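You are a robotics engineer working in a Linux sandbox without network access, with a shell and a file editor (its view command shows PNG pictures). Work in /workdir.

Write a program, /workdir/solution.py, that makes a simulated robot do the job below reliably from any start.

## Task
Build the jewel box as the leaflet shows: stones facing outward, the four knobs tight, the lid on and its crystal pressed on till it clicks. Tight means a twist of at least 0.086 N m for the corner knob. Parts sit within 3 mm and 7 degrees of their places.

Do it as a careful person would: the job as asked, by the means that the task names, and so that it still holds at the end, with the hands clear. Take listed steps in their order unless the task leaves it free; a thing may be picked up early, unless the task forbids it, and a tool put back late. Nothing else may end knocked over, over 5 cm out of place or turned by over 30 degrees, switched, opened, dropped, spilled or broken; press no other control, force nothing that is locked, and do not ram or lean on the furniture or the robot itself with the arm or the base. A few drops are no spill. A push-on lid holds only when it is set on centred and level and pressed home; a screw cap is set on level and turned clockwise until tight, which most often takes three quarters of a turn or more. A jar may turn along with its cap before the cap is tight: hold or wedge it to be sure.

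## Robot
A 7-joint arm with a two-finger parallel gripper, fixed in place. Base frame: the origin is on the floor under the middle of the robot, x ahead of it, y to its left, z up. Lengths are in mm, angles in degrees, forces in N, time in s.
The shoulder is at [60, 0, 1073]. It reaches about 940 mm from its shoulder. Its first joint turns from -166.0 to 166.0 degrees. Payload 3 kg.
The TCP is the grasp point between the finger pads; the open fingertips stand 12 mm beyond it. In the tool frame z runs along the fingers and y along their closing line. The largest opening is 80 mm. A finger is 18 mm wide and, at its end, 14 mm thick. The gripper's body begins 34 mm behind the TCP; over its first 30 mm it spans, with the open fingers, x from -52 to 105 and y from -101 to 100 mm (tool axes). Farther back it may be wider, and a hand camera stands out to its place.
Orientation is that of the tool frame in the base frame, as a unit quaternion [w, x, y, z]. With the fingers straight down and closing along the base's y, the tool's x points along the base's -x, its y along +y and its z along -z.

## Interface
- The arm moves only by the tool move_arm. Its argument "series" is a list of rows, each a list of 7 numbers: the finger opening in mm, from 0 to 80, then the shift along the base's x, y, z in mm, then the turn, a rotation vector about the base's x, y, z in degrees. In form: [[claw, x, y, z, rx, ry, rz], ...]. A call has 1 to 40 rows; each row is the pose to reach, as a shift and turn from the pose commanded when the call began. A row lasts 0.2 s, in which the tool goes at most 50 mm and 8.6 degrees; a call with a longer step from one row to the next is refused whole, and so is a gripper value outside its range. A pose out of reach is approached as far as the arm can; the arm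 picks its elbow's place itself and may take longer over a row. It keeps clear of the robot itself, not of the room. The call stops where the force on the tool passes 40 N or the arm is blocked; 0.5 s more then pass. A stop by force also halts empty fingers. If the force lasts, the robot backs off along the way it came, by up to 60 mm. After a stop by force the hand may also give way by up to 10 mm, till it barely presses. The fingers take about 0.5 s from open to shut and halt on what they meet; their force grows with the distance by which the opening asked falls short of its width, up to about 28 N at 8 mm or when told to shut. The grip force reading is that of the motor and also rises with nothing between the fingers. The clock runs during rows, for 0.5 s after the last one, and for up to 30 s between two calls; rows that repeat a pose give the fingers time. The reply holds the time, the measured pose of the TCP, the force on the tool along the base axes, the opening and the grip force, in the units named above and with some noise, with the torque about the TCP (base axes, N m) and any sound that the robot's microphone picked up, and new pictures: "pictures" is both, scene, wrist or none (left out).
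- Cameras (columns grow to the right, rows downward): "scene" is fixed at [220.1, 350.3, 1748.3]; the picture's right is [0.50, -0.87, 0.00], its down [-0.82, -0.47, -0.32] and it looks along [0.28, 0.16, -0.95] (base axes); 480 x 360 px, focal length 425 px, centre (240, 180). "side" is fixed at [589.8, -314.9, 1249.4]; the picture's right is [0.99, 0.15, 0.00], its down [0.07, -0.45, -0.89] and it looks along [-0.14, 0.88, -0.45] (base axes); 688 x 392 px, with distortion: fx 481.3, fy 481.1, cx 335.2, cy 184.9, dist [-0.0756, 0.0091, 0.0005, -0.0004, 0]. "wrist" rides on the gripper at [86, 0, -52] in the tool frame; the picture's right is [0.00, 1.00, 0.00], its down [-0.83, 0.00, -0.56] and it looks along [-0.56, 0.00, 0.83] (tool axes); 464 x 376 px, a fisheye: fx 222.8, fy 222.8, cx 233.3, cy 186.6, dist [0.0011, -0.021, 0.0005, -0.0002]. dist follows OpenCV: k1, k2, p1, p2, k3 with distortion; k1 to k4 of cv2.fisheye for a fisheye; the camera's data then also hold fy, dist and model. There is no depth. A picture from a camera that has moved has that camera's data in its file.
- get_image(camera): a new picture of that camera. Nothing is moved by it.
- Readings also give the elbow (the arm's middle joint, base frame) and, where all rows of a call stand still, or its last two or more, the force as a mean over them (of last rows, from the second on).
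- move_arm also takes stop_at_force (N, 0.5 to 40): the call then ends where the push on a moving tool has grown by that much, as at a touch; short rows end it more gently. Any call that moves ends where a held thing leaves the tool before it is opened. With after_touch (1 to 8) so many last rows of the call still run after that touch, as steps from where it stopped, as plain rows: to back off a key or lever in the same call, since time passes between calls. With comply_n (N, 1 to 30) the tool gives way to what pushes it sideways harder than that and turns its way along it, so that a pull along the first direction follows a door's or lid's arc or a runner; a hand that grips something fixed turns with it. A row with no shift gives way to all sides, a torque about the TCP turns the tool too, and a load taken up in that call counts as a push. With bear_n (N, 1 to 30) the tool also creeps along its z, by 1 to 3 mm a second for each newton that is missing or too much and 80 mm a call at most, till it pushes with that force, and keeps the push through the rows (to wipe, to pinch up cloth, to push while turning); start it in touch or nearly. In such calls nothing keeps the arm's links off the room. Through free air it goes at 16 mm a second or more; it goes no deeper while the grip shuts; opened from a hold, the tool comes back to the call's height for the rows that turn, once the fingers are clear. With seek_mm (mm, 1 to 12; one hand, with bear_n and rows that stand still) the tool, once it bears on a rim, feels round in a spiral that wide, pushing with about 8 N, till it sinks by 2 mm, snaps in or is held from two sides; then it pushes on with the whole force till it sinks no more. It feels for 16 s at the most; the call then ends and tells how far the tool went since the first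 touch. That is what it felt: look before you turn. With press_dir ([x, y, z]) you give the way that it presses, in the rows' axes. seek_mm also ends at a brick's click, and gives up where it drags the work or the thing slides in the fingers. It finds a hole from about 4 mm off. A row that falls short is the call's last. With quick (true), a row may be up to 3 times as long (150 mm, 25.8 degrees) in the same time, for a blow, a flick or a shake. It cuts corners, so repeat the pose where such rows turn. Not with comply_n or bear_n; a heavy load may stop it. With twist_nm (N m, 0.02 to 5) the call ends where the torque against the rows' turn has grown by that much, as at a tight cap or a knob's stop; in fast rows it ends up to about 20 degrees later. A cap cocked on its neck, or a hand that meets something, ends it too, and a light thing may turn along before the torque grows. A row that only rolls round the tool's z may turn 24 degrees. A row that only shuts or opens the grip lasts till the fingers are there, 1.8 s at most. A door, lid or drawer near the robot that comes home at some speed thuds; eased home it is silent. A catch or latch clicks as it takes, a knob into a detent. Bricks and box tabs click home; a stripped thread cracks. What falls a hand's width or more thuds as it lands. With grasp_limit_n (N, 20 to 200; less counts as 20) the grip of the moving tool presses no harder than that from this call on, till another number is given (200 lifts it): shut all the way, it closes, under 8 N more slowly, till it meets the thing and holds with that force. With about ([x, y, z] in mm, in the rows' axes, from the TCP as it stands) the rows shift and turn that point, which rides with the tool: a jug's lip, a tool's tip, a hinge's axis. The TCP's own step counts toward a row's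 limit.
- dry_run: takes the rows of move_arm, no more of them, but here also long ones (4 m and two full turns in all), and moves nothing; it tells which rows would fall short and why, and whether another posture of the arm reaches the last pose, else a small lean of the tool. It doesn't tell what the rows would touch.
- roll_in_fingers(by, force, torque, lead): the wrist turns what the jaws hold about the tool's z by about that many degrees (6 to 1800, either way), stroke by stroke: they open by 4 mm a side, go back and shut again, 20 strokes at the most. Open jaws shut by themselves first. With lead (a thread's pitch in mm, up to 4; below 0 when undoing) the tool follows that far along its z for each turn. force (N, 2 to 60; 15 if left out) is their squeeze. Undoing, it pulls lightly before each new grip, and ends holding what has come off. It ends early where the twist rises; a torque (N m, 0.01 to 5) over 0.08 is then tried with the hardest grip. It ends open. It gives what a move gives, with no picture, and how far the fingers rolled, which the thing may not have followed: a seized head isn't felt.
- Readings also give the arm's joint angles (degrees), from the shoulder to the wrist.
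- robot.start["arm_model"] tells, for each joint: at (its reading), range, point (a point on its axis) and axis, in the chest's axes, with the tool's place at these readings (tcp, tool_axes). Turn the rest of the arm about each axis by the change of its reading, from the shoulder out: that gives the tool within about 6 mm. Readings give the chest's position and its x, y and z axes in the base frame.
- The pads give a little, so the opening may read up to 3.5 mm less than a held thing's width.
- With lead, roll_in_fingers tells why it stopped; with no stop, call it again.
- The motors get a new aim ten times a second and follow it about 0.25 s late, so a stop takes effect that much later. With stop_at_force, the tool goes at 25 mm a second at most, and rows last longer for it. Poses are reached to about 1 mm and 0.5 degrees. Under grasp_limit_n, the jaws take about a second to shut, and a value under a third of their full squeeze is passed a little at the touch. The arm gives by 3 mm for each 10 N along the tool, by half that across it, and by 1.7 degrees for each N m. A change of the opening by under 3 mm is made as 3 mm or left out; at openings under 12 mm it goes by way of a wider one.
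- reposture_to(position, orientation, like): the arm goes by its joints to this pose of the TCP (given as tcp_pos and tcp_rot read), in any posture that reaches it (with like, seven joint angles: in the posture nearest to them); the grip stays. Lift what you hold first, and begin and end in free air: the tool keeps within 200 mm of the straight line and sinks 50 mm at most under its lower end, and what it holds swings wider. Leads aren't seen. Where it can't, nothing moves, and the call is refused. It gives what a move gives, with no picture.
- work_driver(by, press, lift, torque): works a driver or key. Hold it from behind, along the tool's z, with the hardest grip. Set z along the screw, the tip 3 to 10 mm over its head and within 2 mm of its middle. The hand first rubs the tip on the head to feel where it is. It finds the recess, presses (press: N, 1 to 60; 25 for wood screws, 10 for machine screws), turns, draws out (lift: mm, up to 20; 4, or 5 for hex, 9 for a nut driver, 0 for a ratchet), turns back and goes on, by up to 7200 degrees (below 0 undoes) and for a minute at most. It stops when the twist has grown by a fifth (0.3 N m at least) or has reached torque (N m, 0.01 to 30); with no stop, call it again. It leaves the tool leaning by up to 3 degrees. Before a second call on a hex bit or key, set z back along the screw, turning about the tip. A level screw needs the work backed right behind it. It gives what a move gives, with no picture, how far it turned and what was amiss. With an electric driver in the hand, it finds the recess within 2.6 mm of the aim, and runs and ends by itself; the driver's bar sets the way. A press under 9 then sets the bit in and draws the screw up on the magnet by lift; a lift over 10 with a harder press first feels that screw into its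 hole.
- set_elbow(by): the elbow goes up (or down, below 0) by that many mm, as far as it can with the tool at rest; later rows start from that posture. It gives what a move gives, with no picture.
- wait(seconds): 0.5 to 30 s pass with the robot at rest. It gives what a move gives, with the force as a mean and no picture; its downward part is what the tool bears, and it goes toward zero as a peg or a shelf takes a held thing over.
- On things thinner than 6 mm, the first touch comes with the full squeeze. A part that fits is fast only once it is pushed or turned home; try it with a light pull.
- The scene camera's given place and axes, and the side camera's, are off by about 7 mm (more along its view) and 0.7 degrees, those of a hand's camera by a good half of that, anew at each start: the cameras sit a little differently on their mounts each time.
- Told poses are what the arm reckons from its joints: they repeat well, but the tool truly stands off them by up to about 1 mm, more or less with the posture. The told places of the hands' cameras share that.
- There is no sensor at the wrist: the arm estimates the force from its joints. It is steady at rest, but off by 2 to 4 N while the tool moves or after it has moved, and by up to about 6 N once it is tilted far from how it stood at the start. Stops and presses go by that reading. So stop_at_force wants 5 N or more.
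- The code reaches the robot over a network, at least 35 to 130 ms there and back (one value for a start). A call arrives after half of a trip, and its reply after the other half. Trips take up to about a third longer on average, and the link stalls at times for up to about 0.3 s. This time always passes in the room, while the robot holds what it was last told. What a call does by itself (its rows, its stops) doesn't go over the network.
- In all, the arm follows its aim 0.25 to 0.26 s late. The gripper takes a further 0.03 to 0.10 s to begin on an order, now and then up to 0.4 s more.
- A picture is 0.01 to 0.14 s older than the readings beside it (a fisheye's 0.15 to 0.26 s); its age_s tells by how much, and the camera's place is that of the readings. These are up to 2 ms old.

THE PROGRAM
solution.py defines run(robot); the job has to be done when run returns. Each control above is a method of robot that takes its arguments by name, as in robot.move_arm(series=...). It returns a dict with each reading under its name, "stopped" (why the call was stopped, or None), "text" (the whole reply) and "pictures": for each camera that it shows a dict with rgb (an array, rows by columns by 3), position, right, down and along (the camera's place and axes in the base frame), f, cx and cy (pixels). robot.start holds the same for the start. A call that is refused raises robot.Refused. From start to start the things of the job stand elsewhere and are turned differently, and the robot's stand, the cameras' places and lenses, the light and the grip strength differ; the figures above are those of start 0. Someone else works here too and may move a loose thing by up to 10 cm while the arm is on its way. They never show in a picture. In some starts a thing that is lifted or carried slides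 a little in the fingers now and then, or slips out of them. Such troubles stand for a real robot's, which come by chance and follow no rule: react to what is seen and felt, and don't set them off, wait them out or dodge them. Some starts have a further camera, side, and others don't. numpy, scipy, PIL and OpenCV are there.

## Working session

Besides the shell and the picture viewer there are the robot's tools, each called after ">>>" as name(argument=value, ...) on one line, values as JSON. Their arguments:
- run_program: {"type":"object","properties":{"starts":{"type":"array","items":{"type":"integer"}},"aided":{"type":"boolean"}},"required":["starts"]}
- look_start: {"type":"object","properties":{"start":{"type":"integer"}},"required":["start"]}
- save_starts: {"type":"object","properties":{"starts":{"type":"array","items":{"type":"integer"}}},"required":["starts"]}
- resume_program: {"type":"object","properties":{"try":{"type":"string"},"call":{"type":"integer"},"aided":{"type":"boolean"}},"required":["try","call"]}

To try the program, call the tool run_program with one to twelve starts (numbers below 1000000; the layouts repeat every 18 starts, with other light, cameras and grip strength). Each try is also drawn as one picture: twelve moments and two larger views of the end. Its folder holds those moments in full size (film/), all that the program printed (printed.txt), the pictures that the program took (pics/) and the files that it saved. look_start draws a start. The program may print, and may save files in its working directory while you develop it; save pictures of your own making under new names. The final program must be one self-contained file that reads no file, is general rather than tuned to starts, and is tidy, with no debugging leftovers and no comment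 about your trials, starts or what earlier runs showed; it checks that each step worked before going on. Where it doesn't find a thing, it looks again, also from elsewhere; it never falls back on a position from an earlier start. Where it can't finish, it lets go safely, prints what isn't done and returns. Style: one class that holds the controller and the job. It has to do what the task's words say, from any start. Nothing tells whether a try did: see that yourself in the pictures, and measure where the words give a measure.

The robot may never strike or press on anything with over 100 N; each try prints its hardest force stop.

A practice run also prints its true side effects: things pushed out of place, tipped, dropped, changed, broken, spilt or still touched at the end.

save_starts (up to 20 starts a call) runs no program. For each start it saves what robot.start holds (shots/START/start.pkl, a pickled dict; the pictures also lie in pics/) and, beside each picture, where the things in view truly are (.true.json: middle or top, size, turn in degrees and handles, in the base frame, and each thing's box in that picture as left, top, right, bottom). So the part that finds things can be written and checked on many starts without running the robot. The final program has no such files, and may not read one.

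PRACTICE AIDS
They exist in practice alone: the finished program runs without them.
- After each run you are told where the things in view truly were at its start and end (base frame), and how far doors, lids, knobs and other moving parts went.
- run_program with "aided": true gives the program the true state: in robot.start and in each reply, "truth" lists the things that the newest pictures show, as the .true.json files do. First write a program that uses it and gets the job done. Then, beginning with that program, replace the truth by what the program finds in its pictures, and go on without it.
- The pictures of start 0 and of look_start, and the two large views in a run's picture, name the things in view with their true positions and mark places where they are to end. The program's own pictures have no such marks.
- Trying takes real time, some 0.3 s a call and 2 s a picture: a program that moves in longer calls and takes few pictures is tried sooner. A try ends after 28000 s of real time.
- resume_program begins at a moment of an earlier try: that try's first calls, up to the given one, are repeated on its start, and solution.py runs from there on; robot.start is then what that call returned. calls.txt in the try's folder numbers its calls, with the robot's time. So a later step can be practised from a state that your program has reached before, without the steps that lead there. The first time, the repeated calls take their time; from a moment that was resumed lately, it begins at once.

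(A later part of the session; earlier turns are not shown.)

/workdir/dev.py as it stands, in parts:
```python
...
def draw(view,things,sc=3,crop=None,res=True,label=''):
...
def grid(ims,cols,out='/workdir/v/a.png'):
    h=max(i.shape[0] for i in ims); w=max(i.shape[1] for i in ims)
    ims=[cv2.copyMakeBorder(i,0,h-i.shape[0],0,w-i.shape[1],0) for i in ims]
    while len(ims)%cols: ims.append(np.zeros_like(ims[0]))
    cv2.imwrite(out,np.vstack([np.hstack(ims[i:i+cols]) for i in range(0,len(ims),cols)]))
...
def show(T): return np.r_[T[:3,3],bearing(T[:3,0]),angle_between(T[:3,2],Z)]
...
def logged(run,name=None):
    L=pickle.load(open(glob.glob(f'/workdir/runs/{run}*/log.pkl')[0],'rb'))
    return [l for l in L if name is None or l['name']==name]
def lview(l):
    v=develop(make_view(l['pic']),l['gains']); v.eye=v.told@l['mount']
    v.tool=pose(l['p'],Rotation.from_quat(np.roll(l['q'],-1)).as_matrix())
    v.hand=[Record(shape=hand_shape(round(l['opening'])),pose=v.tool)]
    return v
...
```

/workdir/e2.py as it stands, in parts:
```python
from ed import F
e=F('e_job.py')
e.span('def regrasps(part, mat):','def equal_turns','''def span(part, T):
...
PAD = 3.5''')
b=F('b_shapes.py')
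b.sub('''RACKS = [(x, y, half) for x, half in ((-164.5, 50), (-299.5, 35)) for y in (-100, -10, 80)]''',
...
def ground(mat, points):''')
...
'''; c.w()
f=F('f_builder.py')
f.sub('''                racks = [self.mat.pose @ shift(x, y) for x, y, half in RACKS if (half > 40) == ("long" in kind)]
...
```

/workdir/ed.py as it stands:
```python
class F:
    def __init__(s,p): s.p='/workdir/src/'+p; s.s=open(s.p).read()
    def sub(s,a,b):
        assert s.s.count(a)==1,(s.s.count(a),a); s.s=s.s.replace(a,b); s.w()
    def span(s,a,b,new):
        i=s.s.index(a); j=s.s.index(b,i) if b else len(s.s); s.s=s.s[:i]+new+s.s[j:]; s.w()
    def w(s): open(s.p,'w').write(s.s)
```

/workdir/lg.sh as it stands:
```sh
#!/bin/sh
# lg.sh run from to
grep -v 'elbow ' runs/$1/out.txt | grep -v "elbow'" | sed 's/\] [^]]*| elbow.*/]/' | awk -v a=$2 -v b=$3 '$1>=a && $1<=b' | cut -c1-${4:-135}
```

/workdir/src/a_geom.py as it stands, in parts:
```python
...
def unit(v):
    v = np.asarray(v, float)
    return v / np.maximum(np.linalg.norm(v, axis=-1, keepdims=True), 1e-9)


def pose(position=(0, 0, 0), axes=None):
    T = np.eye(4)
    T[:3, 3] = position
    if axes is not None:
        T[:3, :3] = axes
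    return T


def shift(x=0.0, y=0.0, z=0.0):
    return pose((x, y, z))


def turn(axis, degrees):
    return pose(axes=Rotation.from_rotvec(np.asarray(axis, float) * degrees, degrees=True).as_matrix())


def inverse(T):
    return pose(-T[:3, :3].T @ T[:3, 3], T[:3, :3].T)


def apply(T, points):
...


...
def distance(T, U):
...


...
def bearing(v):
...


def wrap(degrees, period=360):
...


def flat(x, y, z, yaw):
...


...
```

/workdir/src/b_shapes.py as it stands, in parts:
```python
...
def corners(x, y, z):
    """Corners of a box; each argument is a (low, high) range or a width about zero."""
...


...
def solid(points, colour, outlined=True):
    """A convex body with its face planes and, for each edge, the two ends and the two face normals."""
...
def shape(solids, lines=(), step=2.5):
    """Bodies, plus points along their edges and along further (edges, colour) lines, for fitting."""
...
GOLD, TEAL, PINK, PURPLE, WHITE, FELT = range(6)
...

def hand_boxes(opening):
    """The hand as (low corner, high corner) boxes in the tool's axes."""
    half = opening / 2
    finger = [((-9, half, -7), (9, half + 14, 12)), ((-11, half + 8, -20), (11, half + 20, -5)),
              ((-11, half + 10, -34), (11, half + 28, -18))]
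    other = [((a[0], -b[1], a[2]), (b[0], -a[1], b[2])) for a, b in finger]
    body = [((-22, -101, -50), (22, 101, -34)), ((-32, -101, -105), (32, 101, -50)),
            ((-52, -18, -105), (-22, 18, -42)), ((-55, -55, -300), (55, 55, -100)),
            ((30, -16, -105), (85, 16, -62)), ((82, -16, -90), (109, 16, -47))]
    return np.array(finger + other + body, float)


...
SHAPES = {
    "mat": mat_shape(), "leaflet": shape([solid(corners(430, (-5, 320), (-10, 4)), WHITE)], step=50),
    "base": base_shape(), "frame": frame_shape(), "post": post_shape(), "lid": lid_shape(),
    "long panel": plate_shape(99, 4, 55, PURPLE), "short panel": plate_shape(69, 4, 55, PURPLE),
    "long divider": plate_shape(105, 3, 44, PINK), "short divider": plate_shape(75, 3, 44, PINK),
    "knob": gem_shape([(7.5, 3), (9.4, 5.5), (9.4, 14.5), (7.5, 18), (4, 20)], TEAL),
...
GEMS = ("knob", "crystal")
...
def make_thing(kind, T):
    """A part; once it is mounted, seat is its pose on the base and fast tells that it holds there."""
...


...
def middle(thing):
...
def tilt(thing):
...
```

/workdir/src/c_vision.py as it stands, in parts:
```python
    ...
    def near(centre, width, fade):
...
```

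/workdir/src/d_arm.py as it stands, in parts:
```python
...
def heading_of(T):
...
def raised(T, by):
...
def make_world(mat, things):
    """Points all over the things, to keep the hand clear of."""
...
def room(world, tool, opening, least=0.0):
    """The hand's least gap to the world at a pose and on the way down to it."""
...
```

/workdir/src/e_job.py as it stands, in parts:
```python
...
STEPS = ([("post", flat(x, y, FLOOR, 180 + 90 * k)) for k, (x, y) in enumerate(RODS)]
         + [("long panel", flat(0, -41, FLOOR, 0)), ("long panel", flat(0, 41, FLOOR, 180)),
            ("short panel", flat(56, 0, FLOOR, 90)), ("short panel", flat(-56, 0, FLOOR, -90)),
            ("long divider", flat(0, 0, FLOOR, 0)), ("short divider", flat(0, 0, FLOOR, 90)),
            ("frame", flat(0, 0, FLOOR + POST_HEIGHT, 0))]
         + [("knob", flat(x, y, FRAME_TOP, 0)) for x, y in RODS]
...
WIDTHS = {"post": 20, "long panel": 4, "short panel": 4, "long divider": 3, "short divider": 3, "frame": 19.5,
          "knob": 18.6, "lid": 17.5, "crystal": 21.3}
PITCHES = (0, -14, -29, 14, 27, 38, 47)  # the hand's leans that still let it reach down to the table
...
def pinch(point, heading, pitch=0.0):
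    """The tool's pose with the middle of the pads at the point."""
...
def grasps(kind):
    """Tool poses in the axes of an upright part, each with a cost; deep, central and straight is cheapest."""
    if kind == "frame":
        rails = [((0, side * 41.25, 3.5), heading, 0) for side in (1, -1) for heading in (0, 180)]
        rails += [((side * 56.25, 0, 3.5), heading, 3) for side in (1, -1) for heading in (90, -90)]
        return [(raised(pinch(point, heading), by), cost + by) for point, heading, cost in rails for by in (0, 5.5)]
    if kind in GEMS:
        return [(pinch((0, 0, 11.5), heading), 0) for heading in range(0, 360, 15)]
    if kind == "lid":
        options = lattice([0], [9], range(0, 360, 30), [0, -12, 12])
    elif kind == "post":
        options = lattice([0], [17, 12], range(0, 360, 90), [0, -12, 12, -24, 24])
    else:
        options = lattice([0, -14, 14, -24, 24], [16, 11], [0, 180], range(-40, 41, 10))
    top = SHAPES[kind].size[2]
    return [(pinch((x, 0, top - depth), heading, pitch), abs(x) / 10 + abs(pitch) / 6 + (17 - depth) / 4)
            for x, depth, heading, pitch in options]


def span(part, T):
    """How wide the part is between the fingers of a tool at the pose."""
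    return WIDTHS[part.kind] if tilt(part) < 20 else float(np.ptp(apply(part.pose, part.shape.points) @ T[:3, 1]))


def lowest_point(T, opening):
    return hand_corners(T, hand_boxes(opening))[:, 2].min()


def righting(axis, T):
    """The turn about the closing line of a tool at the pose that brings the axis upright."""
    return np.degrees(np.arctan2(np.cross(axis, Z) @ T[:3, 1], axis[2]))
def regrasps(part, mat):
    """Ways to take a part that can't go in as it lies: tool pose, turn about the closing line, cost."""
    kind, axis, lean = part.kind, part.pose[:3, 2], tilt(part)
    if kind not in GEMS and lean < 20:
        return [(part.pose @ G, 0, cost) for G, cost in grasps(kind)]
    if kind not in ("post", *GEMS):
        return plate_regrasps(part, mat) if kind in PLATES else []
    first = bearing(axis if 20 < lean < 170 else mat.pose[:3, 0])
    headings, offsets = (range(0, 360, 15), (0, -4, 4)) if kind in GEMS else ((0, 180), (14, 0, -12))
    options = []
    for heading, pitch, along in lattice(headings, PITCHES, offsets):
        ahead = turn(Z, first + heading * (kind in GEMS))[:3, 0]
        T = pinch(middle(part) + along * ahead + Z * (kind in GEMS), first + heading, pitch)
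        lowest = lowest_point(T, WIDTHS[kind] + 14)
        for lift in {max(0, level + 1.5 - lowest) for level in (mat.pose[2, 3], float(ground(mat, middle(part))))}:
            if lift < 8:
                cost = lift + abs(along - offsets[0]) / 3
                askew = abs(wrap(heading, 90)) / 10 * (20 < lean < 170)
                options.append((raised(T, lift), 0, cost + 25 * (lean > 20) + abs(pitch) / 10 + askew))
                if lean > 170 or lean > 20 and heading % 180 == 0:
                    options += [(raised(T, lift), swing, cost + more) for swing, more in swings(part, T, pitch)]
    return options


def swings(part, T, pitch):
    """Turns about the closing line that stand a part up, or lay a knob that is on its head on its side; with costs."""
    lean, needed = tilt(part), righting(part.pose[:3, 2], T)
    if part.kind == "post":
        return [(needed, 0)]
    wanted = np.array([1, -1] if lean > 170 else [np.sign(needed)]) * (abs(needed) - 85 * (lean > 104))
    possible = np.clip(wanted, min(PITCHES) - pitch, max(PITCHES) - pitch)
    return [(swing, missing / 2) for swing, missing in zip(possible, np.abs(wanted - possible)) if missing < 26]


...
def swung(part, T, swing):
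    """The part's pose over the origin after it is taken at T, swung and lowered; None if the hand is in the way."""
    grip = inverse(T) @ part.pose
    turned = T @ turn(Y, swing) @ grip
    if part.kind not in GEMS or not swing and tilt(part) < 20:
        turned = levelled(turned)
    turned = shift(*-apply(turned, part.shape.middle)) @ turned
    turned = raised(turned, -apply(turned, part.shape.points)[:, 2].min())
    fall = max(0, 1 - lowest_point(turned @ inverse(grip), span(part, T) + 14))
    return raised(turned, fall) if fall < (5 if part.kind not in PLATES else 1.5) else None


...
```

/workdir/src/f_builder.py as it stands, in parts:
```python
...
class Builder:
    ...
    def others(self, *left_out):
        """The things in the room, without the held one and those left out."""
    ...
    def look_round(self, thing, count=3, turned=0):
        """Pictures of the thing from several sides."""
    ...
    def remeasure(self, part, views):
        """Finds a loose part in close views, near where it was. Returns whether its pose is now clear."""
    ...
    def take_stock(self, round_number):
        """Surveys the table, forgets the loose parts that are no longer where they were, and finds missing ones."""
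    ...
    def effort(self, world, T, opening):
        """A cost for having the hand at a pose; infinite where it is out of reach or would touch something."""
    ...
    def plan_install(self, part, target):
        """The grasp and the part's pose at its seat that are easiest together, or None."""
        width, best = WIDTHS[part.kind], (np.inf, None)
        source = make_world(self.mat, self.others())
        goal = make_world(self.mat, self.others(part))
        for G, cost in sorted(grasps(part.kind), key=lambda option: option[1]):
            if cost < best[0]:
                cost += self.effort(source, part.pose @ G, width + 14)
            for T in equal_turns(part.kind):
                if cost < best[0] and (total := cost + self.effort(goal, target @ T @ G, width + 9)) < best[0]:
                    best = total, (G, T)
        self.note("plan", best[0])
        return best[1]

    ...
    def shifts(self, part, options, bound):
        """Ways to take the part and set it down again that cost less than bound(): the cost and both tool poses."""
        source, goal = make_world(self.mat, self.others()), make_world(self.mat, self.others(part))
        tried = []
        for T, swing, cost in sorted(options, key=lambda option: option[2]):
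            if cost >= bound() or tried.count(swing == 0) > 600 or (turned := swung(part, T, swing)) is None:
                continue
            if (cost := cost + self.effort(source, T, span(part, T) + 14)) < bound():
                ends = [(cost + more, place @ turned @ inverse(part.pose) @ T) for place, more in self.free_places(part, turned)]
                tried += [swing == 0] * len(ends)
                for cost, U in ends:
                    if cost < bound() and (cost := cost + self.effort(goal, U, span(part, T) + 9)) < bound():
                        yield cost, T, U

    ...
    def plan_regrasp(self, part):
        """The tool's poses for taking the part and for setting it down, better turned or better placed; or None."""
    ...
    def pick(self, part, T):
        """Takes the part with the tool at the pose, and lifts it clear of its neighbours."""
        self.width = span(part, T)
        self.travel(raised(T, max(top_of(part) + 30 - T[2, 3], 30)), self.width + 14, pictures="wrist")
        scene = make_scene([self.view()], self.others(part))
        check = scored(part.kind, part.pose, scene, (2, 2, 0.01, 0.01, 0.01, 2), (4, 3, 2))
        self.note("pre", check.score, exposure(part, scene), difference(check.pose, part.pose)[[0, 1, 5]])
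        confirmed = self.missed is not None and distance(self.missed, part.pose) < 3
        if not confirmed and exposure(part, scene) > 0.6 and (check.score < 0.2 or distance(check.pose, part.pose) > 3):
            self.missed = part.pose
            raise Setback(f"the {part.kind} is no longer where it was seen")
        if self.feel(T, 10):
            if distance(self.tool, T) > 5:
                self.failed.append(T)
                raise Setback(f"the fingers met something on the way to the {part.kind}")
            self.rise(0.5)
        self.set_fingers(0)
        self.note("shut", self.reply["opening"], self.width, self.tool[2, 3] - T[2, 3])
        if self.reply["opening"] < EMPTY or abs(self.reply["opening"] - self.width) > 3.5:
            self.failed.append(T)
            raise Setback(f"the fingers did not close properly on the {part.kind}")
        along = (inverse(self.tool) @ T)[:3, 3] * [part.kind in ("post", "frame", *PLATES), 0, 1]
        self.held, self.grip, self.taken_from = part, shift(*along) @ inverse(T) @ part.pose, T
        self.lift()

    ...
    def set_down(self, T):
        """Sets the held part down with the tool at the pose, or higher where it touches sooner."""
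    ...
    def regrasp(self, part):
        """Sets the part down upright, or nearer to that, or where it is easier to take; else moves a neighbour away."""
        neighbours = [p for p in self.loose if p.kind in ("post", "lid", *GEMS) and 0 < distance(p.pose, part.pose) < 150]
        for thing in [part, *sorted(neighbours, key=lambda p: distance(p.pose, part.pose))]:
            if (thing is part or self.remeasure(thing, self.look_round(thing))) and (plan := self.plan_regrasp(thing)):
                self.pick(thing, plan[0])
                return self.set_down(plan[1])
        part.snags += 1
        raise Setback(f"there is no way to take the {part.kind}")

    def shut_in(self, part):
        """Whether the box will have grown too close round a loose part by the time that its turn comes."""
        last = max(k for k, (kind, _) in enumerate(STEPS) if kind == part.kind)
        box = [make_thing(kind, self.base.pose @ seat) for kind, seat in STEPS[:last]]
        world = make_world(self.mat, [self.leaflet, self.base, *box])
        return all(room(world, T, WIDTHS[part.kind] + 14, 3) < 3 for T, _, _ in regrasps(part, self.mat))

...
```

View /workdir/v/a.png

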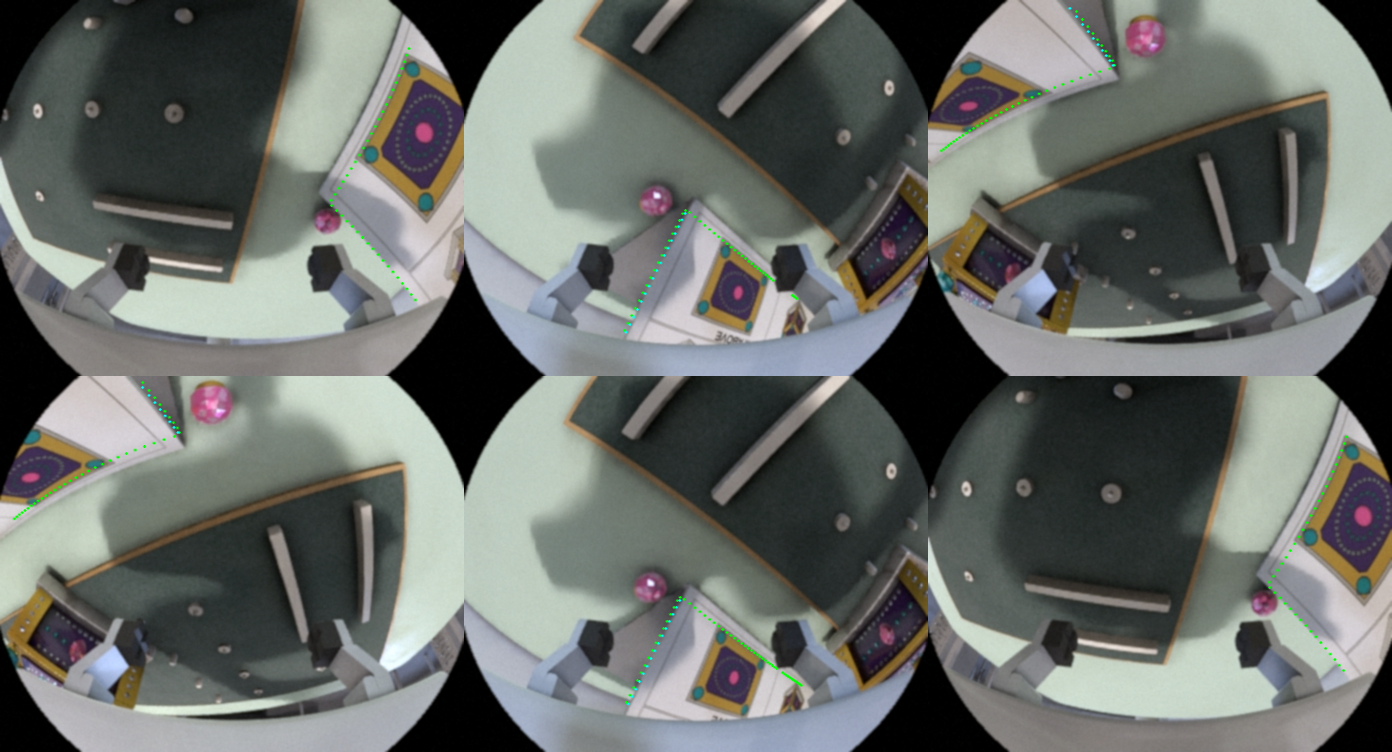

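```bash
cd /workdir && cat > t35.py <<'E'
from dev import *
class B(Builder):
    def note(s,*w): s.w=w
def states():
    done={}
    for f in sorted(glob.glob('runs/01[678]*/states.pkl'))[::-1]:
        n=int(f.split('start')[1].split('/')[0]); S=pickle.load(open(f,'rb'))
        if n not in done and S: done[n]=S
    return done
def make(s,n):
    st=pickle.load(open(f'shots/{n}/start.pkl','rb')); b=B(Record(start=st)); b.arm=s['arm']
    b.mat=make_thing('mat',s['mat']); b.leaflet=make_thing('leaflet',s['leaflet'])
    for k,T,seat,fast in s['parts']: p=make_thing(k,T); p.seat=seat; b.parts.append(p)
    b.base=b.mat.base=b.parts[0]; return b
def first_plan(b,p,seat):
    if tilt(p)<20 and b.plan_install(p,b.base.pose@seat): return 'I'
    if b.plan_regrasp(p): return 'R%.0f'%b.w[1]
    if hasattr(b,'tight'):
        b.tight=True
        if b.plan_regrasp(p): return 'T%.0f'%b.w[1]
if __name__=='__main__':
    D=states(); rng=np.random.default_rng(int(sys.argv[1])); N=int(sys.argv[2]); fails=0; t0=time.time(); tight=0
    for trial in range(N):
        n=int(rng.choice(sorted(D))); kind=str(rng.choice(['crystal','knob','post']))
        b=make(D[n][0],n); p=[q for q in b.parts if q.kind==kind][0]
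        tree=cKDTree(make_world(b.mat,b.others(p)).cloud); own=None
        while True:
            at=apply(b.mat.pose,[rng.uniform(-140,400),rng.uniform(130,220) if sys.argv[3]=='back' else rng.uniform(-185,200),0])
            lean=float(rng.choice([0,0,90] if kind=='post' else [0,0,90,118]))
            T=flat(*at,rng.uniform(0,360))@turn(Y,lean)@shift(*-SHAPES[kind].middle)
            pts=apply(T,p.shape.points); g=ground(b.mat,pts)
            if np.ptp(g)>0: continue
            p.pose=raised(T,g[0]-pts[:,2].min()); q=apply(inverse(b.leaflet.pose),middle(p))
            if q[2]<0 and abs(q[0])<225: continue
            if tree.query(apply(p.pose,p.shape.cloud))[0].min()>8: break
        r=first_plan(b,p,[s for k,s in STEPS if k==kind][0])
        tight+=bool(r and r[0]=='T')
        if not r or r[0]=='T':
            fails+=not r; near=min(b.others(p),key=lambda t:cKDTree(apply(t.pose,t.shape.cloud)).query(middle(p))[0])
            print(r,n,kind,lean,'mat',apply(inverse(b.mat.pose),middle(p))[:2].round(),'leaf',q.round(),'r%.0f'%np.hypot(*(middle(p)[:2]-[60,0])),near.kind,'%.0f'%cKDTree(apply(near.pose,near.shape.cloud)).query(middle(p))[0],flush=True)
    print(fails,'tight',tight,'of',N,time.time()-t0)
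E
(timeout 500 python t35.py 1 120 all > o1.txt & timeout 500 python t35.py 2 70 back > o2.txt; wait); cat o1.txt o2.txt
```

```text
None 13 post 90.0 mat [-68. -30.] leaf [ -97. -104.  216.] r547 post 26
None 13 crystal 0.0 mat [-99. 186.] leaf [-138.   -3.   27.] r752 leaflet 23
None 11 knob 0.0 mat [-89.  46.] leaf [-146.  -73.  163.] r532 base 19
None 13 post 90.0 mat [-53. -15.] leaf [-83. -96. 202.] r552 base 29
None 6 crystal 0.0 mat [292.  63.] leaf [350. -39. 105.] r629 frame 24
None 12 post 90.0 mat [-87. -40.] leaf [-139. -119.  243.] r569 lid 24
None 17 crystal 118.0 mat [288.  75.] leaf [324. -65. 153.] r583 frame 27
None 14 post 90.0 mat [ 244. -108.] leaf [ 214. -159.  311.] r408 knob 20
None 16 post 90.0 mat [-121. -168.] leaf [-103. -192.  352.] r367 long panel 66
None 1 post 90.0 mat [-135.  -59.] leaf [  23. -118.  241.] r392 long panel 39
None 1 post 90.0 mat [110.   0.] leaf [260. -76. 168.] r462 crystal 38
None 11 knob 118.0 mat [-66.  -7.] leaf [-115.  -98.  206.] r475 base 21
None 1 knob 0.0 mat [291.  68.] leaf [433. -33.  93.] r603 frame 29
None 9 knob 0.0 mat [161. -64.] leaf [ 186. -116.  237.] r509 post 32
14 tight 0 of 120 95.63474798202515
None 13 knob 90.0 mat [-86. 171.] leaf [-124.  -11.   39.] r733 leaflet 35
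None 12 post 0.0 mat [379. 194.] leaf [328.   5.  48.] r871 frame 77
None 6 post 0.0 mat [ 92. 170.] leaf [138.  10.  39.] r727 leaflet 35
None 12 crystal 0.0 mat [-46. 202.] leaf [-97.  -5.  30.] r803 leaflet 26
None 14 post 90.0 mat [ 80. 177.] leaf [ 89. -14.  44.] r700 base 36
5 tight 0 of 70 112.50577974319458
```

```bash
cd /workdir && grep -n "+ 14\|+ 9" src/e_job.py src/f_builder.py | cut -c1-170; python - <<'E'
from ed import F
f=F('b_shapes.py')
f.sub('''def hand_boxes(opening):''','''def leaflet_shape():
    """The sheet, from the middle of its foot, and the side walls of the wedge that it lies on."""
    walls = [np.array([(x + inset, y, z) for inset in (-3, 3) for y, z in ((0, 0), (305, 0), (76, -132))]) for x in (-209, 209)]
    return shape([solid(points, WHITE) for points in (corners(424, (0, 312), (-10, 3)), *walls)], step=50)


def hand_boxes(opening):''')
f.sub('"leaflet": shape([solid(corners(430, (-5, 320), (-10, 4)), WHITE)], step=50),','"leaflet": leaflet_shape(),')
f=F('e_job.py')
f.sub("range(0, 360, 90), [0, -12, 12, -24, 24])","range(0, 360, 90), range(-48, 49, 12))")
f.span("def span(part, T):","def lowest_point",'''def span(part, T):
    """How wide the part is between the fingers of a tool at the pose."""
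    return WIDTHS[part.kind] if tilt(part) < 20 else float(np.ptp(apply(part.pose, part.shape.points) @ T[:3, 1]))


def gape(part, T):
    """How far the fingers open to go round the part."""
    return span(part, T) + (10 if part.kind in GEMS else 14)


''')
f.span('''    first = bearing(axis if 20 < lean < 170 else mat.pose[:3, 0])''','def swings','''    first = bearing(axis if 20 < lean < 170 else mat.pose[:3, 0])
    if kind in GEMS:
        holds = [(heading, along, 0, abs(along) / 3) for heading in range(0, 360, 15) for along in (0, -4, 4)]
        holds += [(heading, 0, cant, 8) for heading in range(0, 360, 15) for cant in (-10, 10)]
    else:
        holds = [(heading, along, 0, (14 - along) / 3) for heading in (0, 180) for along in (14, 0, -12)]
        holds += [(heading, 0, 0, 6) for heading in (90, 270)]
    options = []
    for (heading, along, cant, cost), pitch in itertools.product(holds, PITCHES):
        ahead = turn(Z, first + heading * (kind in GEMS))[:3, 0]
        T = pinch(middle(part) + along * ahead + Z * (kind in GEMS), first + heading, pitch) @ turn(X, cant)
        lowest = lowest_point(T, gape(part, T))
        for lift in {max(0, level + 1.5 - lowest) for level in (mat.pose[2, 3], float(ground(mat, middle(part))))}:
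            if lift < 8:
                askew = abs(wrap(heading, 90)) / 10 * (20 < lean < 170)
                options.append((raised(T, lift), 0, cost + lift + 25 * (lean > 20) + abs(pitch) / 10 + askew))
                if not cant and (lean > 170 or lean > 20 and heading % 180 == 0):
                    options += [(raised(T, lift), swing, cost + lift + more) for swing, more in swings(part, T, pitch)]
    return options


''')
f.sub("lowest_point(turned @ inverse(grip), span(part, T) + 14)","lowest_point(turned @ inverse(grip), gape(part, T))")
f=F('f_builder.py')
f.sub("cost += self.effort(source, part.pose @ G, width + 14)","cost += self.effort(source, part.pose @ G, gape(part, G))")
f.sub("self.effort(source, T, span(part, T) + 14)","self.effort(source, T, gape(part, T))")
f.sub("30)), self.width + 14, pictures","30)), gape(part, T), pictures")
f.sub("room(world, T, WIDTHS[part.kind] + 14, 3)","room(world, T, gape(part, T), 3)")
f.sub('''        for thing in [part, *sorted(neighbours, key=lambda p: distance(p.pose, part.pose))]:
            if (thing is part or self.remeasure(thing, self.look_round(thing))) and (plan := self.plan_regrasp(thing)):
                self.pick(thing, plan[0])
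                return self.set_down(plan[1])
        part.snags += 1
''','''        cleared = make_world(self.mat, self.others(*neighbours))
        if any(self.effort(cleared, T, gape(part, T)) < np.inf for T, _, _ in regrasps(part, self.mat)):
            for thing in [part, *sorted(neighbours, key=lambda p: distance(p.pose, part.pose))]:
                if (thing is part or self.remeasure(thing, self.look_round(thing))) and (plan := self.plan_regrasp(thing)):
                    self.pick(thing, plan[0])
                    return self.set_down(plan[1])
        part.snags += 1
        if part.snags == 2:
            self.take_stock(1)
''')
E
cat > t34.py <<'E'
from t35 import *
S=pickle.load(open('runs/018_start9/states.pkl','rb')); b=make(S[-1],9); p=b.parts[-1] if b.parts[-1].kind=='crystal' else None
print(show(p.pose))
for T in (p.pose,flat(759.6,383,739.7,0)):
  for dx in (0,-3):
    p.pose=shift(*b.leaflet.pose[:3,0]*dx)@T; t=time.time(); plan=b.plan_regrasp(p); print(b.w,time.time()-t, plan and (show(plan[0]),heading_of(plan[0]),room(make_world(b.mat,b.others()),plan[0],gape(p,plan[0])),plan[0][2,1]))
E
python t34.py
```

```text
src/e_job.py:5:STEPS = ([("post", flat(x, y, FLOOR, 180 + 90 * k)) for k, (x, y) in enumerate(RODS)]
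src/e_job.py:81:        lowest = lowest_point(T, WIDTHS[kind] + 14)
src/e_job.py:117:            low = [raised(T, level - lowest_point(T, height + 14)) for level in {floor, max(floor, mat.pose[2, 3])}]
src/e_job.py:135:    fall = max(0, 1 - lowest_point(turned @ inverse(grip), span(part, T) + 14))
src/f_builder.py:221:        views += self.look_from([tool_pose(place, outward + 90, pitch) @ shift(x=-pitch) for pitch in (28, -22)])
src/f_builder.py:370:                cost += self.effort(source, part.pose @ G, width + 14)
src/f_builder.py:372:                if cost < best[0] and (total := cost + self.effort(goal, target @ T @ G, width + 9)) < best[0]:
src/f_builder.py:403:            if (cost := cost + self.effort(source, T, span(part, T) + 14)) < bound():
src/f_builder.py:407:                    if cost < bound() and (cost := cost + self.effort(goal, U, span(part, T) + 9)) < bound():
src/f_builder.py:432:        self.travel(raised(T, max(top_of(part) + 30 - T[2, 3], 30)), self.width + 14, pictures="wrist")
src/f_builder.py:471:        self.set_fingers(self.width + 9)
src/f_builder.py:498:        return all(room(world, T, WIDTHS[part.kind] + 14, 3) < 3 for T, _, _ in regrasps(part, self.mat))
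[ 767.07  387.35  744.37 -149.42   55.  ]
('regrasp', np.float64(39.67552419018873), 55.00002117998834, [37.99999999999999, 38.00000000000001], 0) 3.130596160888672 (array([761.15, 376.94, 755.83, 105.58, 142.  ]), -74.41649012538309, 2.081512451171875, np.float64(0.0))
('regrasp', inf, 55.00002117998834, None, 0) 4.067148447036743 None
('regrasp', np.float64(15.690550918735036), 0.0, [37.99999999999999, 37.99999999999999], 0) 5.164675951004028 (array([761.18, 377.05, 755.83, 104.84, 142.  ]), -75.16338635553667, 1.832942008972168, np.float64(0.0))
('regrasp', inf, 0.0, None, 0) 4.027624130249023 None
```

```bash
cd /workdir && python - <<'E'
from ed import F
f=F('e_job.py')
f.sub("for heading in range(0, 360, 15) for along in (0, -4, 4)]","for heading in range(0, 360, 10) for along in (0, -4, 4)]")
f=F('f_builder.py')
f.sub('''        part.snags += 1
        if part.snags == 2:
            self.take_stock(1)
''','''        part.snags += 1
        self.doubt_leaflet(part)
        if part.snags == 2:
            self.take_stock(1)
''')
f.sub('''    def shut_in(self, part):''','''    def doubt_leaflet(self, part):
        """The leaflet's place is known to a few mm only: assumes it farther from a part that it seems to block."""
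        ways = apply(self.leaflet.pose, self.leaflet.shape.cloud) - middle(part)
        nearest = ways[np.linalg.norm(ways, axis=1).argmin()]
        if np.linalg.norm(nearest) < 50:
            self.leaflet.pose = shift(*3 * unit(nearest * [1, 1, 0])) @ self.leaflet.pose

    def shut_in(self, part):''')
E
python t34.py; (timeout 500 python t35.py 1 120 all > o1.txt & timeout 500 python t35.py 2 70 back > o2.txt; wait); cat o1.txt o2.txt
```

```text
[ 767.07  387.35  744.37 -149.42   55.  ]
('regrasp', np.float64(36.67069714106432), 55.00002117998834, [26.999999999999996, 27.00000000000001], 0) 4.036313772201538 (array([761.46, 377.64, 755.61, 110.58, 153.  ]), -69.41649012538309, 2.838642120361328, np.float64(0.0))
('regrasp', np.float64(38.66924266849979), 55.00002117998834, [26.999999999999996, 27.00000000000001], 0) 4.101289510726929 (array([759.73, 380.09, 755.61, 110.58, 153.  ]), -69.41649012538309, 1.8508453369140625, np.float64(0.0))
('regrasp', np.float64(15.690550918735036), 0.0, [37.99999999999999, 37.99999999999999], 0) 6.488842487335205 (array([761.18, 377.05, 755.83, 104.84, 142.  ]), -75.16338635553667, 1.832942008972168, np.float64(0.0))
('regrasp', inf, 0.0, None, 0) 5.283279180526733 None
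None 13 post 90.0 mat [-68. -30.] leaf [ -97. -104.  216.] r547 post 26
None 11 knob 0.0 mat [-89.  46.] leaf [-146.  -73.  163.] r532 base 19
None 13 post 0.0 mat [-105.  186.] leaf [-143.   12.   35.] r755 post 29
None 8 post 90.0 mat [-30. -49.] leaf [ -70. -115.  236.] r425 post 62
None 10 post 0.0 mat [ 53. 179.] leaf [-9.  7. 44.] r746 leaflet 42
None 6 crystal 0.0 mat [292.  63.] leaf [350. -39. 105.] r629 frame 24
None 12 post 90.0 mat [-87. -40.] leaf [-139. -119.  243.] r569 lid 24
None 17 crystal 118.0 mat [288.  75.] leaf [324. -65. 153.] r583 frame 27
None 16 post 90.0 mat [-121. -168.] leaf [-103. -192.  352.] r367 long panel 66
None 1 post 90.0 mat [-135.  -59.] leaf [  23. -118.  241.] r392 long panel 39
None 1 post 90.0 mat [110.   0.] leaf [260. -76. 168.] r462 crystal 38
11 tight 0 of 120 148.865385055542
None 6 post 0.0 mat [ 92. 170.] leaf [138.  10.  39.] r727 leaflet 36
None 12 crystal 0.0 mat [-46. 202.] leaf [-97.  -5.  30.] r803 leaflet 27
2 tight 0 of 70 150.8263647556305
```

```bash
cd /workdir && for s in 2 10 14 12 7 6; do echo "--- $s"; grep -n "SETBACK\|DROP" runs/018_start$s/out.txt | cut -c1-110; done; grep -h "probe" runs/018*/out.txt | awk '{printf "%s ",$3}'; echo; grep -h "roll " runs/018_start[24]/out.txt | cut -c1-120
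```

```text
--- 2
69: 332 DROP 30.38 0.00 
70: 332 SETBACK dropped on purpose [ 83.5 464.7 820.2] [ 81.6  15.3   4.9 143.8  -3.3  21.  -46.7] 21.0, -46.7
118: 579 DROP 16.01 4.00 
119: 579 SETBACK dropped on purpose [  1.  540.7 800. ] [ 98.2  28.8  -0.9 121.5  -9.   38.1 -31.1] 38.1, -31.
128: 619 SETBACK the short divider does not go into its place [304.6 455.8 793.4] [ 79.   28.4 -16.8 125.5  17
--- 10
12:  97 SETBACK the post slipped out of the fingers [375.7 523.9 903.6] [ 79.2  24.6 -21.3 113.   12.3  44.7  
71: 357 DROP 30.71 0.00 
72: 357 SETBACK dropped on purpose [206.5 519.3 819.9] [ 66.9  23.7   6.9 128.9  -6.   27.9 -55.2] 7.9, -55.2]
110: 548 DROP 13.08 0.00 
111: 548 SETBACK dropped on purpose [337.8 643.4 791.9] [ 71.4  48.3  -5.6  88.7   6.2  43.4 -70.5] 3.4, -70.5
201:1083 SETBACK the knob does not sit as it should [467.6 484.3 873.5] [  20.3   33.8   31.9  107.7  -24.5   
229:1219 SETBACK the lid is no longer where it was seen [292.3 418.6 805. ] [ 53.8  19.3   6.2 140.6  -6.   20
--- 14
74: 423 DROP 31.41 0.00 
75: 423 SETBACK dropped on purpose [ 97.8 548.  821.7] [ 82.4  24.4   3.4 127.1  -2.5  28.5 -47.2] 8.5, -47.2]
123: 669 DROP 32.32 0.00 
124: 669 SETBACK dropped on purpose [-14.1 661.4 816.2] [ 95.2  37.8   0.8 106.2  12.4  28.8 -49.3] 8.8, -49.3
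228:1231 SETBACK the crystal does not go into its place [339.9 572.8 861.2] [ 48.8  32.1  16.2 107.5 -13.   41
--- 12
89: 389 DROP 17.45 0.00 
90: 389 SETBACK dropped on purpose [314.8 704.3 808.1] [ 72.7  55.2  -3.7  72.8   3.5  51.8 -66.6] 1.8, -66.6]
97: 415 SETBACK the short panel slipped out of the fingers [316.4 703.1 859.8] [ 72.3  50.2  -3.3  73.6   3.  
127: 557 DROP 37.37 0.00 
128: 557 SETBACK dropped on purpose [410.8 609.2 817. ] [ 61.2  45.8  -1.5  88.6   1.8  46.  -76.3] 6.0, -76.3
135: 583 SETBACK the long divider slipped out of the fingers [408.3 610.4 856.5] [ 65.6  42.7  -4.7  87.7  -5.
--- 7
71: 395 DROP 32.33 0.00 
72: 395 SETBACK dropped on purpose [204.2 685.9 823.5] [ 80.2  44.7  -2.4  89.6   2.1  45.8 -58.2] .8, -58.2] 
97: 530 SETBACK there is no way to take the short panel [166.2 787.6 866.1] [  73.7   65.    18.2   47.7  -17.
129: 696 DROP 22.62 0.00 
130: 696 SETBACK dropped on purpose [267.7 749.8 802.4] [ 71.7  63.7   4.9  57.8  -5.2  58.7 -58.3] .7, -58.3]
--- 6
42: 220 SETBACK the post slipped out of the fingers [413.1 259.8 844.6] [ 81.6  11.4 -42.1 148.5  19.3  24.4  
68: 300 DROP 20.18 0.00 
69: 300 SETBACK dropped on purpose [222.4 614.7 809.8] [ 78.3  36.5  -3.1 107.5   2.9  35.8 -60.6] .8, -60.6] 
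127: 603 DROP 15.12 0.00 
128: 603 SETBACK dropped on purpose [ 47.8 666.7 798.9] [ 89.5  40.2   1.1 104.9  12.7  28.1 -54.1] 8.1, -54.1
1.70 1.47 1.80 1.40 1.33 1.18 1.48 0.83 1.00 0.86 0.90 0.71 0.35 0.67 1.44 1.83 1.55 1.61 1.38 1.51 1.54 1.30 1.42 1.61 1.49 1.41 1.27 1.44 1.50 1.60 1.67 1.69 1.60 1.54 1.35 1.56 1.65 1.50 1.47 1.30 1.32 1.17 0.57 0.40 0.58 0.74 0.52 0.25 0.18 1.50 1.54 1.92 1.52 1.25 1.25 1.44 
 775 roll 150.00 None 847.20  
 836 roll 1000.00 None 844.00  
 896 roll 900.00 None 842.60  
 918 roll 111.00 the twist at the wrist rose to the torque asked for 842.80  
 930 roll 2.00 the twist at the wrist rose to the torque asked for 842.80  
1058 roll 150.00 None 846.40  
1250 roll 150.00 None 846.80  
1346 roll 150.00 None 847.10  
 810 roll 150.00 None 846.90  
 877 roll 1150.00 None 843.90  
 941 roll 852.00 the twist at the wrist rose to the torque asked for 842.70  
 951 roll 1.00 the twist at the wrist rose to the torque asked for 842.80  
1043 roll 150.00 None 846.70  
1130 roll 150.00 None 846.10  
1181 roll 150.00 None 847.20  
```

```bash
cd /workdir && sh lg.sh 018_start2 579 690 150 | grep -v "==" ; echo; sh lg.sh 018_start10 1060 1130 150| grep -v "=="; sh lg.sh 018_start10 1205 1245 150| grep -v "=="; echo; sh lg.sh 018_start14 1205 1304 170| grep -v "=="; echo; for s in 2 4 6 7 9 10 12 14; do grep -A7 DROP runs/018_start$s/out.txt | grep "seen" | cut -c1-90; done
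```

```text
 579 DROP 16.01 4.00 
 579 SETBACK dropped on purpose [  1.  540.7 800. ] [ 98.2  28.8  -0.9 121.5  -9.   38.1 -31.1] 38.1, -31.1]
 595 seen short divider True 0.69 moved 6 [-0.3  0.3 -8.7] yaw 0.3 tilt 2/0 
 595 plan 6.13 
 601 pre 0.73 1.00 [ 0.3 -0.7  0.8] 
 604 shut 3.20 3 0.02 
 612 grip 16.00 0.81 0.83  TRUE [ 0.5 -0.4 -8.5] yaw -0.0 tilt 0/1
 612 base 0.47 0.42 0.30 [-0.3  0.2 -0.2] 
 619 lower -7.03 [ 0.  -0.2  0.1] [ 0.9 -1.7  2.5]  TRUE [ 0.1 -0.2 -9. ] yaw 0.0 tilt 0/1
 619 SETBACK the short divider does not go into its place [304.6 455.8 793.4] [ 79.   28.4 -16.8 125.5  17.4  38.1   2.8] [[1.0, 0.0, 0.0], [0.0, 1.0,
 630 lower -0.12 [ 0.6 -0.1 -0.2] [-0.8 -1.2  2.2]  TRUE [ 0.1 -0.6 -8.8] yaw 0.0 tilt 2/2
 646 seen short divider True 0.91 moved 9 [0.  0.3 0.1] yaw -0.1 tilt 0/0 
 646 plan 6.07 
 652 pre 0.69 1.00 [ 0.6 -0.5 -0.1] 
 656 shut 3.20 3 -0.22 
 664 grip 20.00 0.87 0.92  TRUE [ 0.6 -0.1 -0.2] yaw -0.3 tilt 0/0
 664 base 0.52 0.46 0.33 [ 0.1 -0.3 -0.3] 
 670 lower 1.16 [-0.   0.1 -0.1] [-2.4 -2.8  4.5]  TRUE [0.2 0.  0.2] yaw -0.3 tilt 0/0
 680 base 0.50 0.43 0.40 [ 0.1 -0.1  0.1] 
 690 probe 1.27 

1064 base 0.64 0.57 0.49 [0.2 0.2 0.1] 
1064 verify 0.01 [ 0.8 -0.6 -0.3 -0.   0.  -0.1] 
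1083 base 0.64 0.54 0.43 [0.1 0.1 0.1] 
1083 verify 0.02 [ 0.3 -0.6  0.6 -0.1 -0.  -0.2] 
1083 SETBACK the knob does not sit as it should [467.6 484.3 873.5] [  20.3   33.8   31.9  107.7  -24.5   45.4 -169.6] 5.4, -169.6]
1097 seen knob True 0.71 moved 103 [ 0.5 -0.  -0.8] yaw -65.4 tilt 90/90 
1097 regrasp 36.25 90.00 [14. 14.] 3 
1104 pre 0.80 1.00 [ 0.7  0.1 -1.7] 
1107 shut 20.70 21.99 0.08 
1216 seen lid True 0.91 moved 2 [ 0.  -0.3 -0.7] yaw -0.1 tilt 0/0 
1216 plan 5.55 
1219 pre 0.18 0.99 [-0.   0.6  0. ] 
1219 SETBACK the lid is no longer where it was seen [292.3 418.6 805. ] [ 53.8  19.3   6.2 140.6  -6.   20.4  -7.5] 20.4, -7.5]
1236 seen lid True 0.93 moved 56 [ 1.3 -0.2 -0.7] yaw 0.1 tilt 0/0 
1236 plan 5.55 
1243 pre 0.83 1.00 [-0.1  0.6 -0.5] 

1206 seen crystal True 0.77 moved 4 at [393.3 166.7 751.9] tilt 0 
1206 plan 1.65 
1210 pre 0.83 1.00 [ 0.1 -0.3 -0.1] 
1213 shut 20.50 21.30 -0.21 
1219 grip 1.00 0.84 0.85  TRUE at [341.3 573.2 888.8] tilt 0
1219 base 0.85 0.72 0.70 [-0.6 -0.3 -0.1] 
1224 grip 1.00 0.86 0.88  TRUE at [341.6 573.3 857.3] tilt 0
1224 lower 3.44 [-0.2  0.6  0.2] [0.  0.2 2.3]  TRUE at [341.6 573.3 857.3] tilt 0
1229 !! stopped in row 3: it sank and bears again, or is held from two sides; the commanded pose is now the measured one None [339.7 572.4 861.4] [2.4 0.4 1.3] [ 48.8  32
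1229 seek stopped in row 3: it sank and bears again, or is held from two sides; the commanded pose is now the measured one 
1231 grip 1.00 0.87 0.89  TRUE at [339.9 572.8 857.2] tilt 0
1231 lower 3.34 [-1.8  0.2 -0. ] [0.1 0.5 1.9]  TRUE at [339.9 572.8 857.2] tilt 0
1231 SETBACK the crystal does not go into its place [339.9 572.8 861.2] [ 48.8  32.1  16.2 107.5 -13.   41.9 -22.6] .9, -22.6]
1258 seen crystal True 0.77 moved 1 at [393.5 166.8 751.8] tilt 0 
1258 plan 1.66 
1264 pre 0.83 1.00 [ 0.3 -0.1 -0.1] 
1267 shut 20.50 21.30 -0.31 
1273 grip 0.00 0.86 0.86  TRUE at [341.4 572.9 889. ] tilt 0
1273 base 0.87 0.72 0.65 [ 0.2 -0.6  0. ] 
1278 grip 0.00 0.88 0.88  TRUE at [341.4 572.7 861. ] tilt 0
1278 lower 7.14 [-0.3  0.2 -0. ] [ 0.4 -0.7  0.1]  TRUE at [341.4 572.7 861. ] tilt 0
1285 !! stopped in row 3: it sank and bears again, or is held from two sides; the commanded pose is now the measured one None [343.4 572.  860.3] [-0.6  0.5  0.7] [ 54.8 
1285 seek stopped in row 3: it sank and bears again, or is held from two sides; the commanded pose is now the measured one 
1286 lower 2.44 [ 1.6 -0.2  0.4] [0.4 0.3 1.3]  TRUE at [343.4 572.2 856.3] tilt 1
1289 !! None snap [342.6 573.8 853.4] [-4.3 -7.3 29.6] [ 54.8  32.3   9.4 107.7  -7.4  39.5 -27. ] [] 
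1289 press -4.36 snap 
1301 base 0.78 0.65 0.55 [0.3 0.5 0. ] 
1301 verify 0.87 [ 1.5  0.4  1.2 -0.  -0.1  0.6] 

 347 seen long panel True 0.78 moved 4 [-0.6 -0.4 -4.6] yaw 0.5 tilt 4/9 
 595 seen short divider True 0.69 moved 6 [-0.3  0.3 -8.7] yaw 0.3 tilt 2/0 
 457 seen short panel True 0.85 moved 1 [-0.6 -0.5 -1.3] yaw -0.9 tilt 0/0 
 537 seen long divider True 0.88 moved 8 [-0.5 -0.2  0.1] yaw -0.3 tilt 8/8 
 314 seen long panel True 0.87 moved 0 [-0.3 -0.4 -1.1] yaw -0.0 tilt 0/0 
 618 seen short divider True 0.88 moved 7 [-0.4 -0.5 -0.8] yaw -0.0 tilt 11/12 
 410 seen long panel True 0.81 moved 1 [-0.7 -0.1 -0.1] yaw -0.1 tilt 3/3 
 711 seen long divider True 0.87 moved 1 [-0.6  0.4  0.4] yaw -0.0 tilt 0/0 
 492 seen short panel True 0.79 moved 1 [ 0.4 -0.5 -2.5] yaw -0.7 tilt 2/2 
 632 seen short divider True 0.63 moved 0 [ -0.   -0.1 -14.7] yaw 179.9 tilt 180/0 
 372 seen long panel True 0.87 moved 1 [ 0.9 -0.4 -1.2] yaw -0.3 tilt 0/0 
 563 seen long divider True 0.90 moved 0 [ 1.  -0.2 -0.7] yaw -0.2 tilt 0/0 
 404 seen short panel True 0.82 moved 1 [ 0.8  0.5 -0.1] yaw -0.3 tilt 0/0 
 572 seen long divider True 0.88 moved 7 [ 0.4 -0.2  0.5] yaw 0.4 tilt 8/8 
 438 seen long panel True 0.88 moved 0 [ 0.3  0.1 -0.9] yaw -0.5 tilt 0/0 
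 684 seen short divider True 0.87 moved 1 [-0.2  0.4 -0.4] yaw -0.8 tilt 0/0 
```

```bash
cd /workdir && for d in runs/01[678]*; do awk '/== crystal/{p=1} p&&/ lower | press /{printf "%s %s; ",$2,$3}' $d/out.txt; done; echo; sh lg.sh 018_start10 1025 1066 190; sh lg.sh 018_start9 630 760 130| grep -v "=="; cat > t32.py <<'E'
from dev import *
L=logged('018_start10')
ls=[l for l in L if 1028<l['time']<1066]
grid([draw(lview(l),[],sc=1,label=str(l['time'])) for l in ls[-4:]],4)
E
python t32.py
```

```text
lower 1.77; press -0.23; lower 2.17; press -5.63; lower 1.59; press -0.01; lower 1.64; press -0.56; lower 1.83; press 0.43; lower 2.18; press 0.58; lower 3.44; lower 3.34; lower 7.14; lower 2.44; press -4.36; lower 1.67; press 0.37; lower 1.74; press -0.36; lower 1.18; press -0.12; lower 1.25; press -1.05; 
1027 seen knob True 0.71 moved 2 [ 0.7 -0.6  0.3] yaw 84.5 tilt 0/53 
1027 plan 7.02 
1030 pre 0.66 1.00 [-0.1  0.2  0.1] 
1035 shut 18.10 18.60 4.04 
1040 grip 0.00 0.71 0.71  TRUE [-0.4  0.8  0.4] yaw 84.8 tilt 0/53
1040 base 0.68 0.60 0.48 [ 0.  -0.4 -0. ] 
1044 lower 8.38 [-0.1 -0.1 -0.3] [-0.6  0.2  2.1]  TRUE [-0.3  0.5  0.2] yaw 84.6 tilt 0/53
1052 !! None thud [534.5 502.6 853.3] [-1.1 -0.7  0.4] [54.  40.3 -8.7 93.   7.9 47.3 95.3] [] 
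1052 roll 150.00 None 853.30 thud 
1064 base 0.64 0.57 0.49 [0.2 0.2 0.1] 
1064 verify 0.01 [ 0.8 -0.6 -0.3 -0.   0.  -0.1] 
 632 seen short divider True 0.63 moved 0 [ -0.   -0.1 -14.7] yaw 179.9 tilt 180/0 
 632 regrasp 15.35 180.00 [45. 45.] 3 
 640 pre 0.55 1.00 [-0.8  1.  -0.2] 
 643 shut 3.20 3.00 0.13 
 672 seen short divider True 0.71 moved 8 [-1.8  7.1 -0.6] yaw 56.0 tilt 89/90 
 672 regrasp 2.99 89.34 [78.  11.3] 0 
 684 pre 0.65 1.00 [ 0.8 -3.3 -0.2] 
 684 SETBACK the short divider is no longer where it was seen [612.1  97.7 853. ] [-13.8  44.4   4.9 101.8  60.8  90.8  31.9]  90.
 698 seen short divider True 0.93 moved 7 [ 0.   0.4 -1.2] yaw -1.4 tilt 90/90 
 698 regrasp 3.03 90.00 [78. 12.] 0 
 710 pre 0.67 1.00 [ 0.1  0.4 -0.4] 
 714 shut 3.20 3.00 0.44 
 727 lower 14.07 [0.  0.1 0.1] [ 1.7  0.2 -0.7]  TRUE [-1.   0.3 -0. ] yaw -0.0 tilt 0/0
 735 !! stopped in row 3: it sank and bears again, or is held from two sides; the commanded pose is now the measured one None [170
 735 seek stopped in row 3: it sank and bears again, or is held from two sides; the commanded pose is now the measured one 
 736 lower 0.09 [ 0.9  0.3 -0.2] [-1.9  1.5  1. ]  TRUE [-1.   0.5 -0. ] yaw -0.3 tilt 0/1
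 752 seen short divider True 0.86 moved 1 [ 0.2 -0.4 -0.7] yaw -0.2 tilt 0/0 
 752 plan 6.06 
 759 pre 0.62 1.00 [ 0.5 -0.4  0.1] 
```

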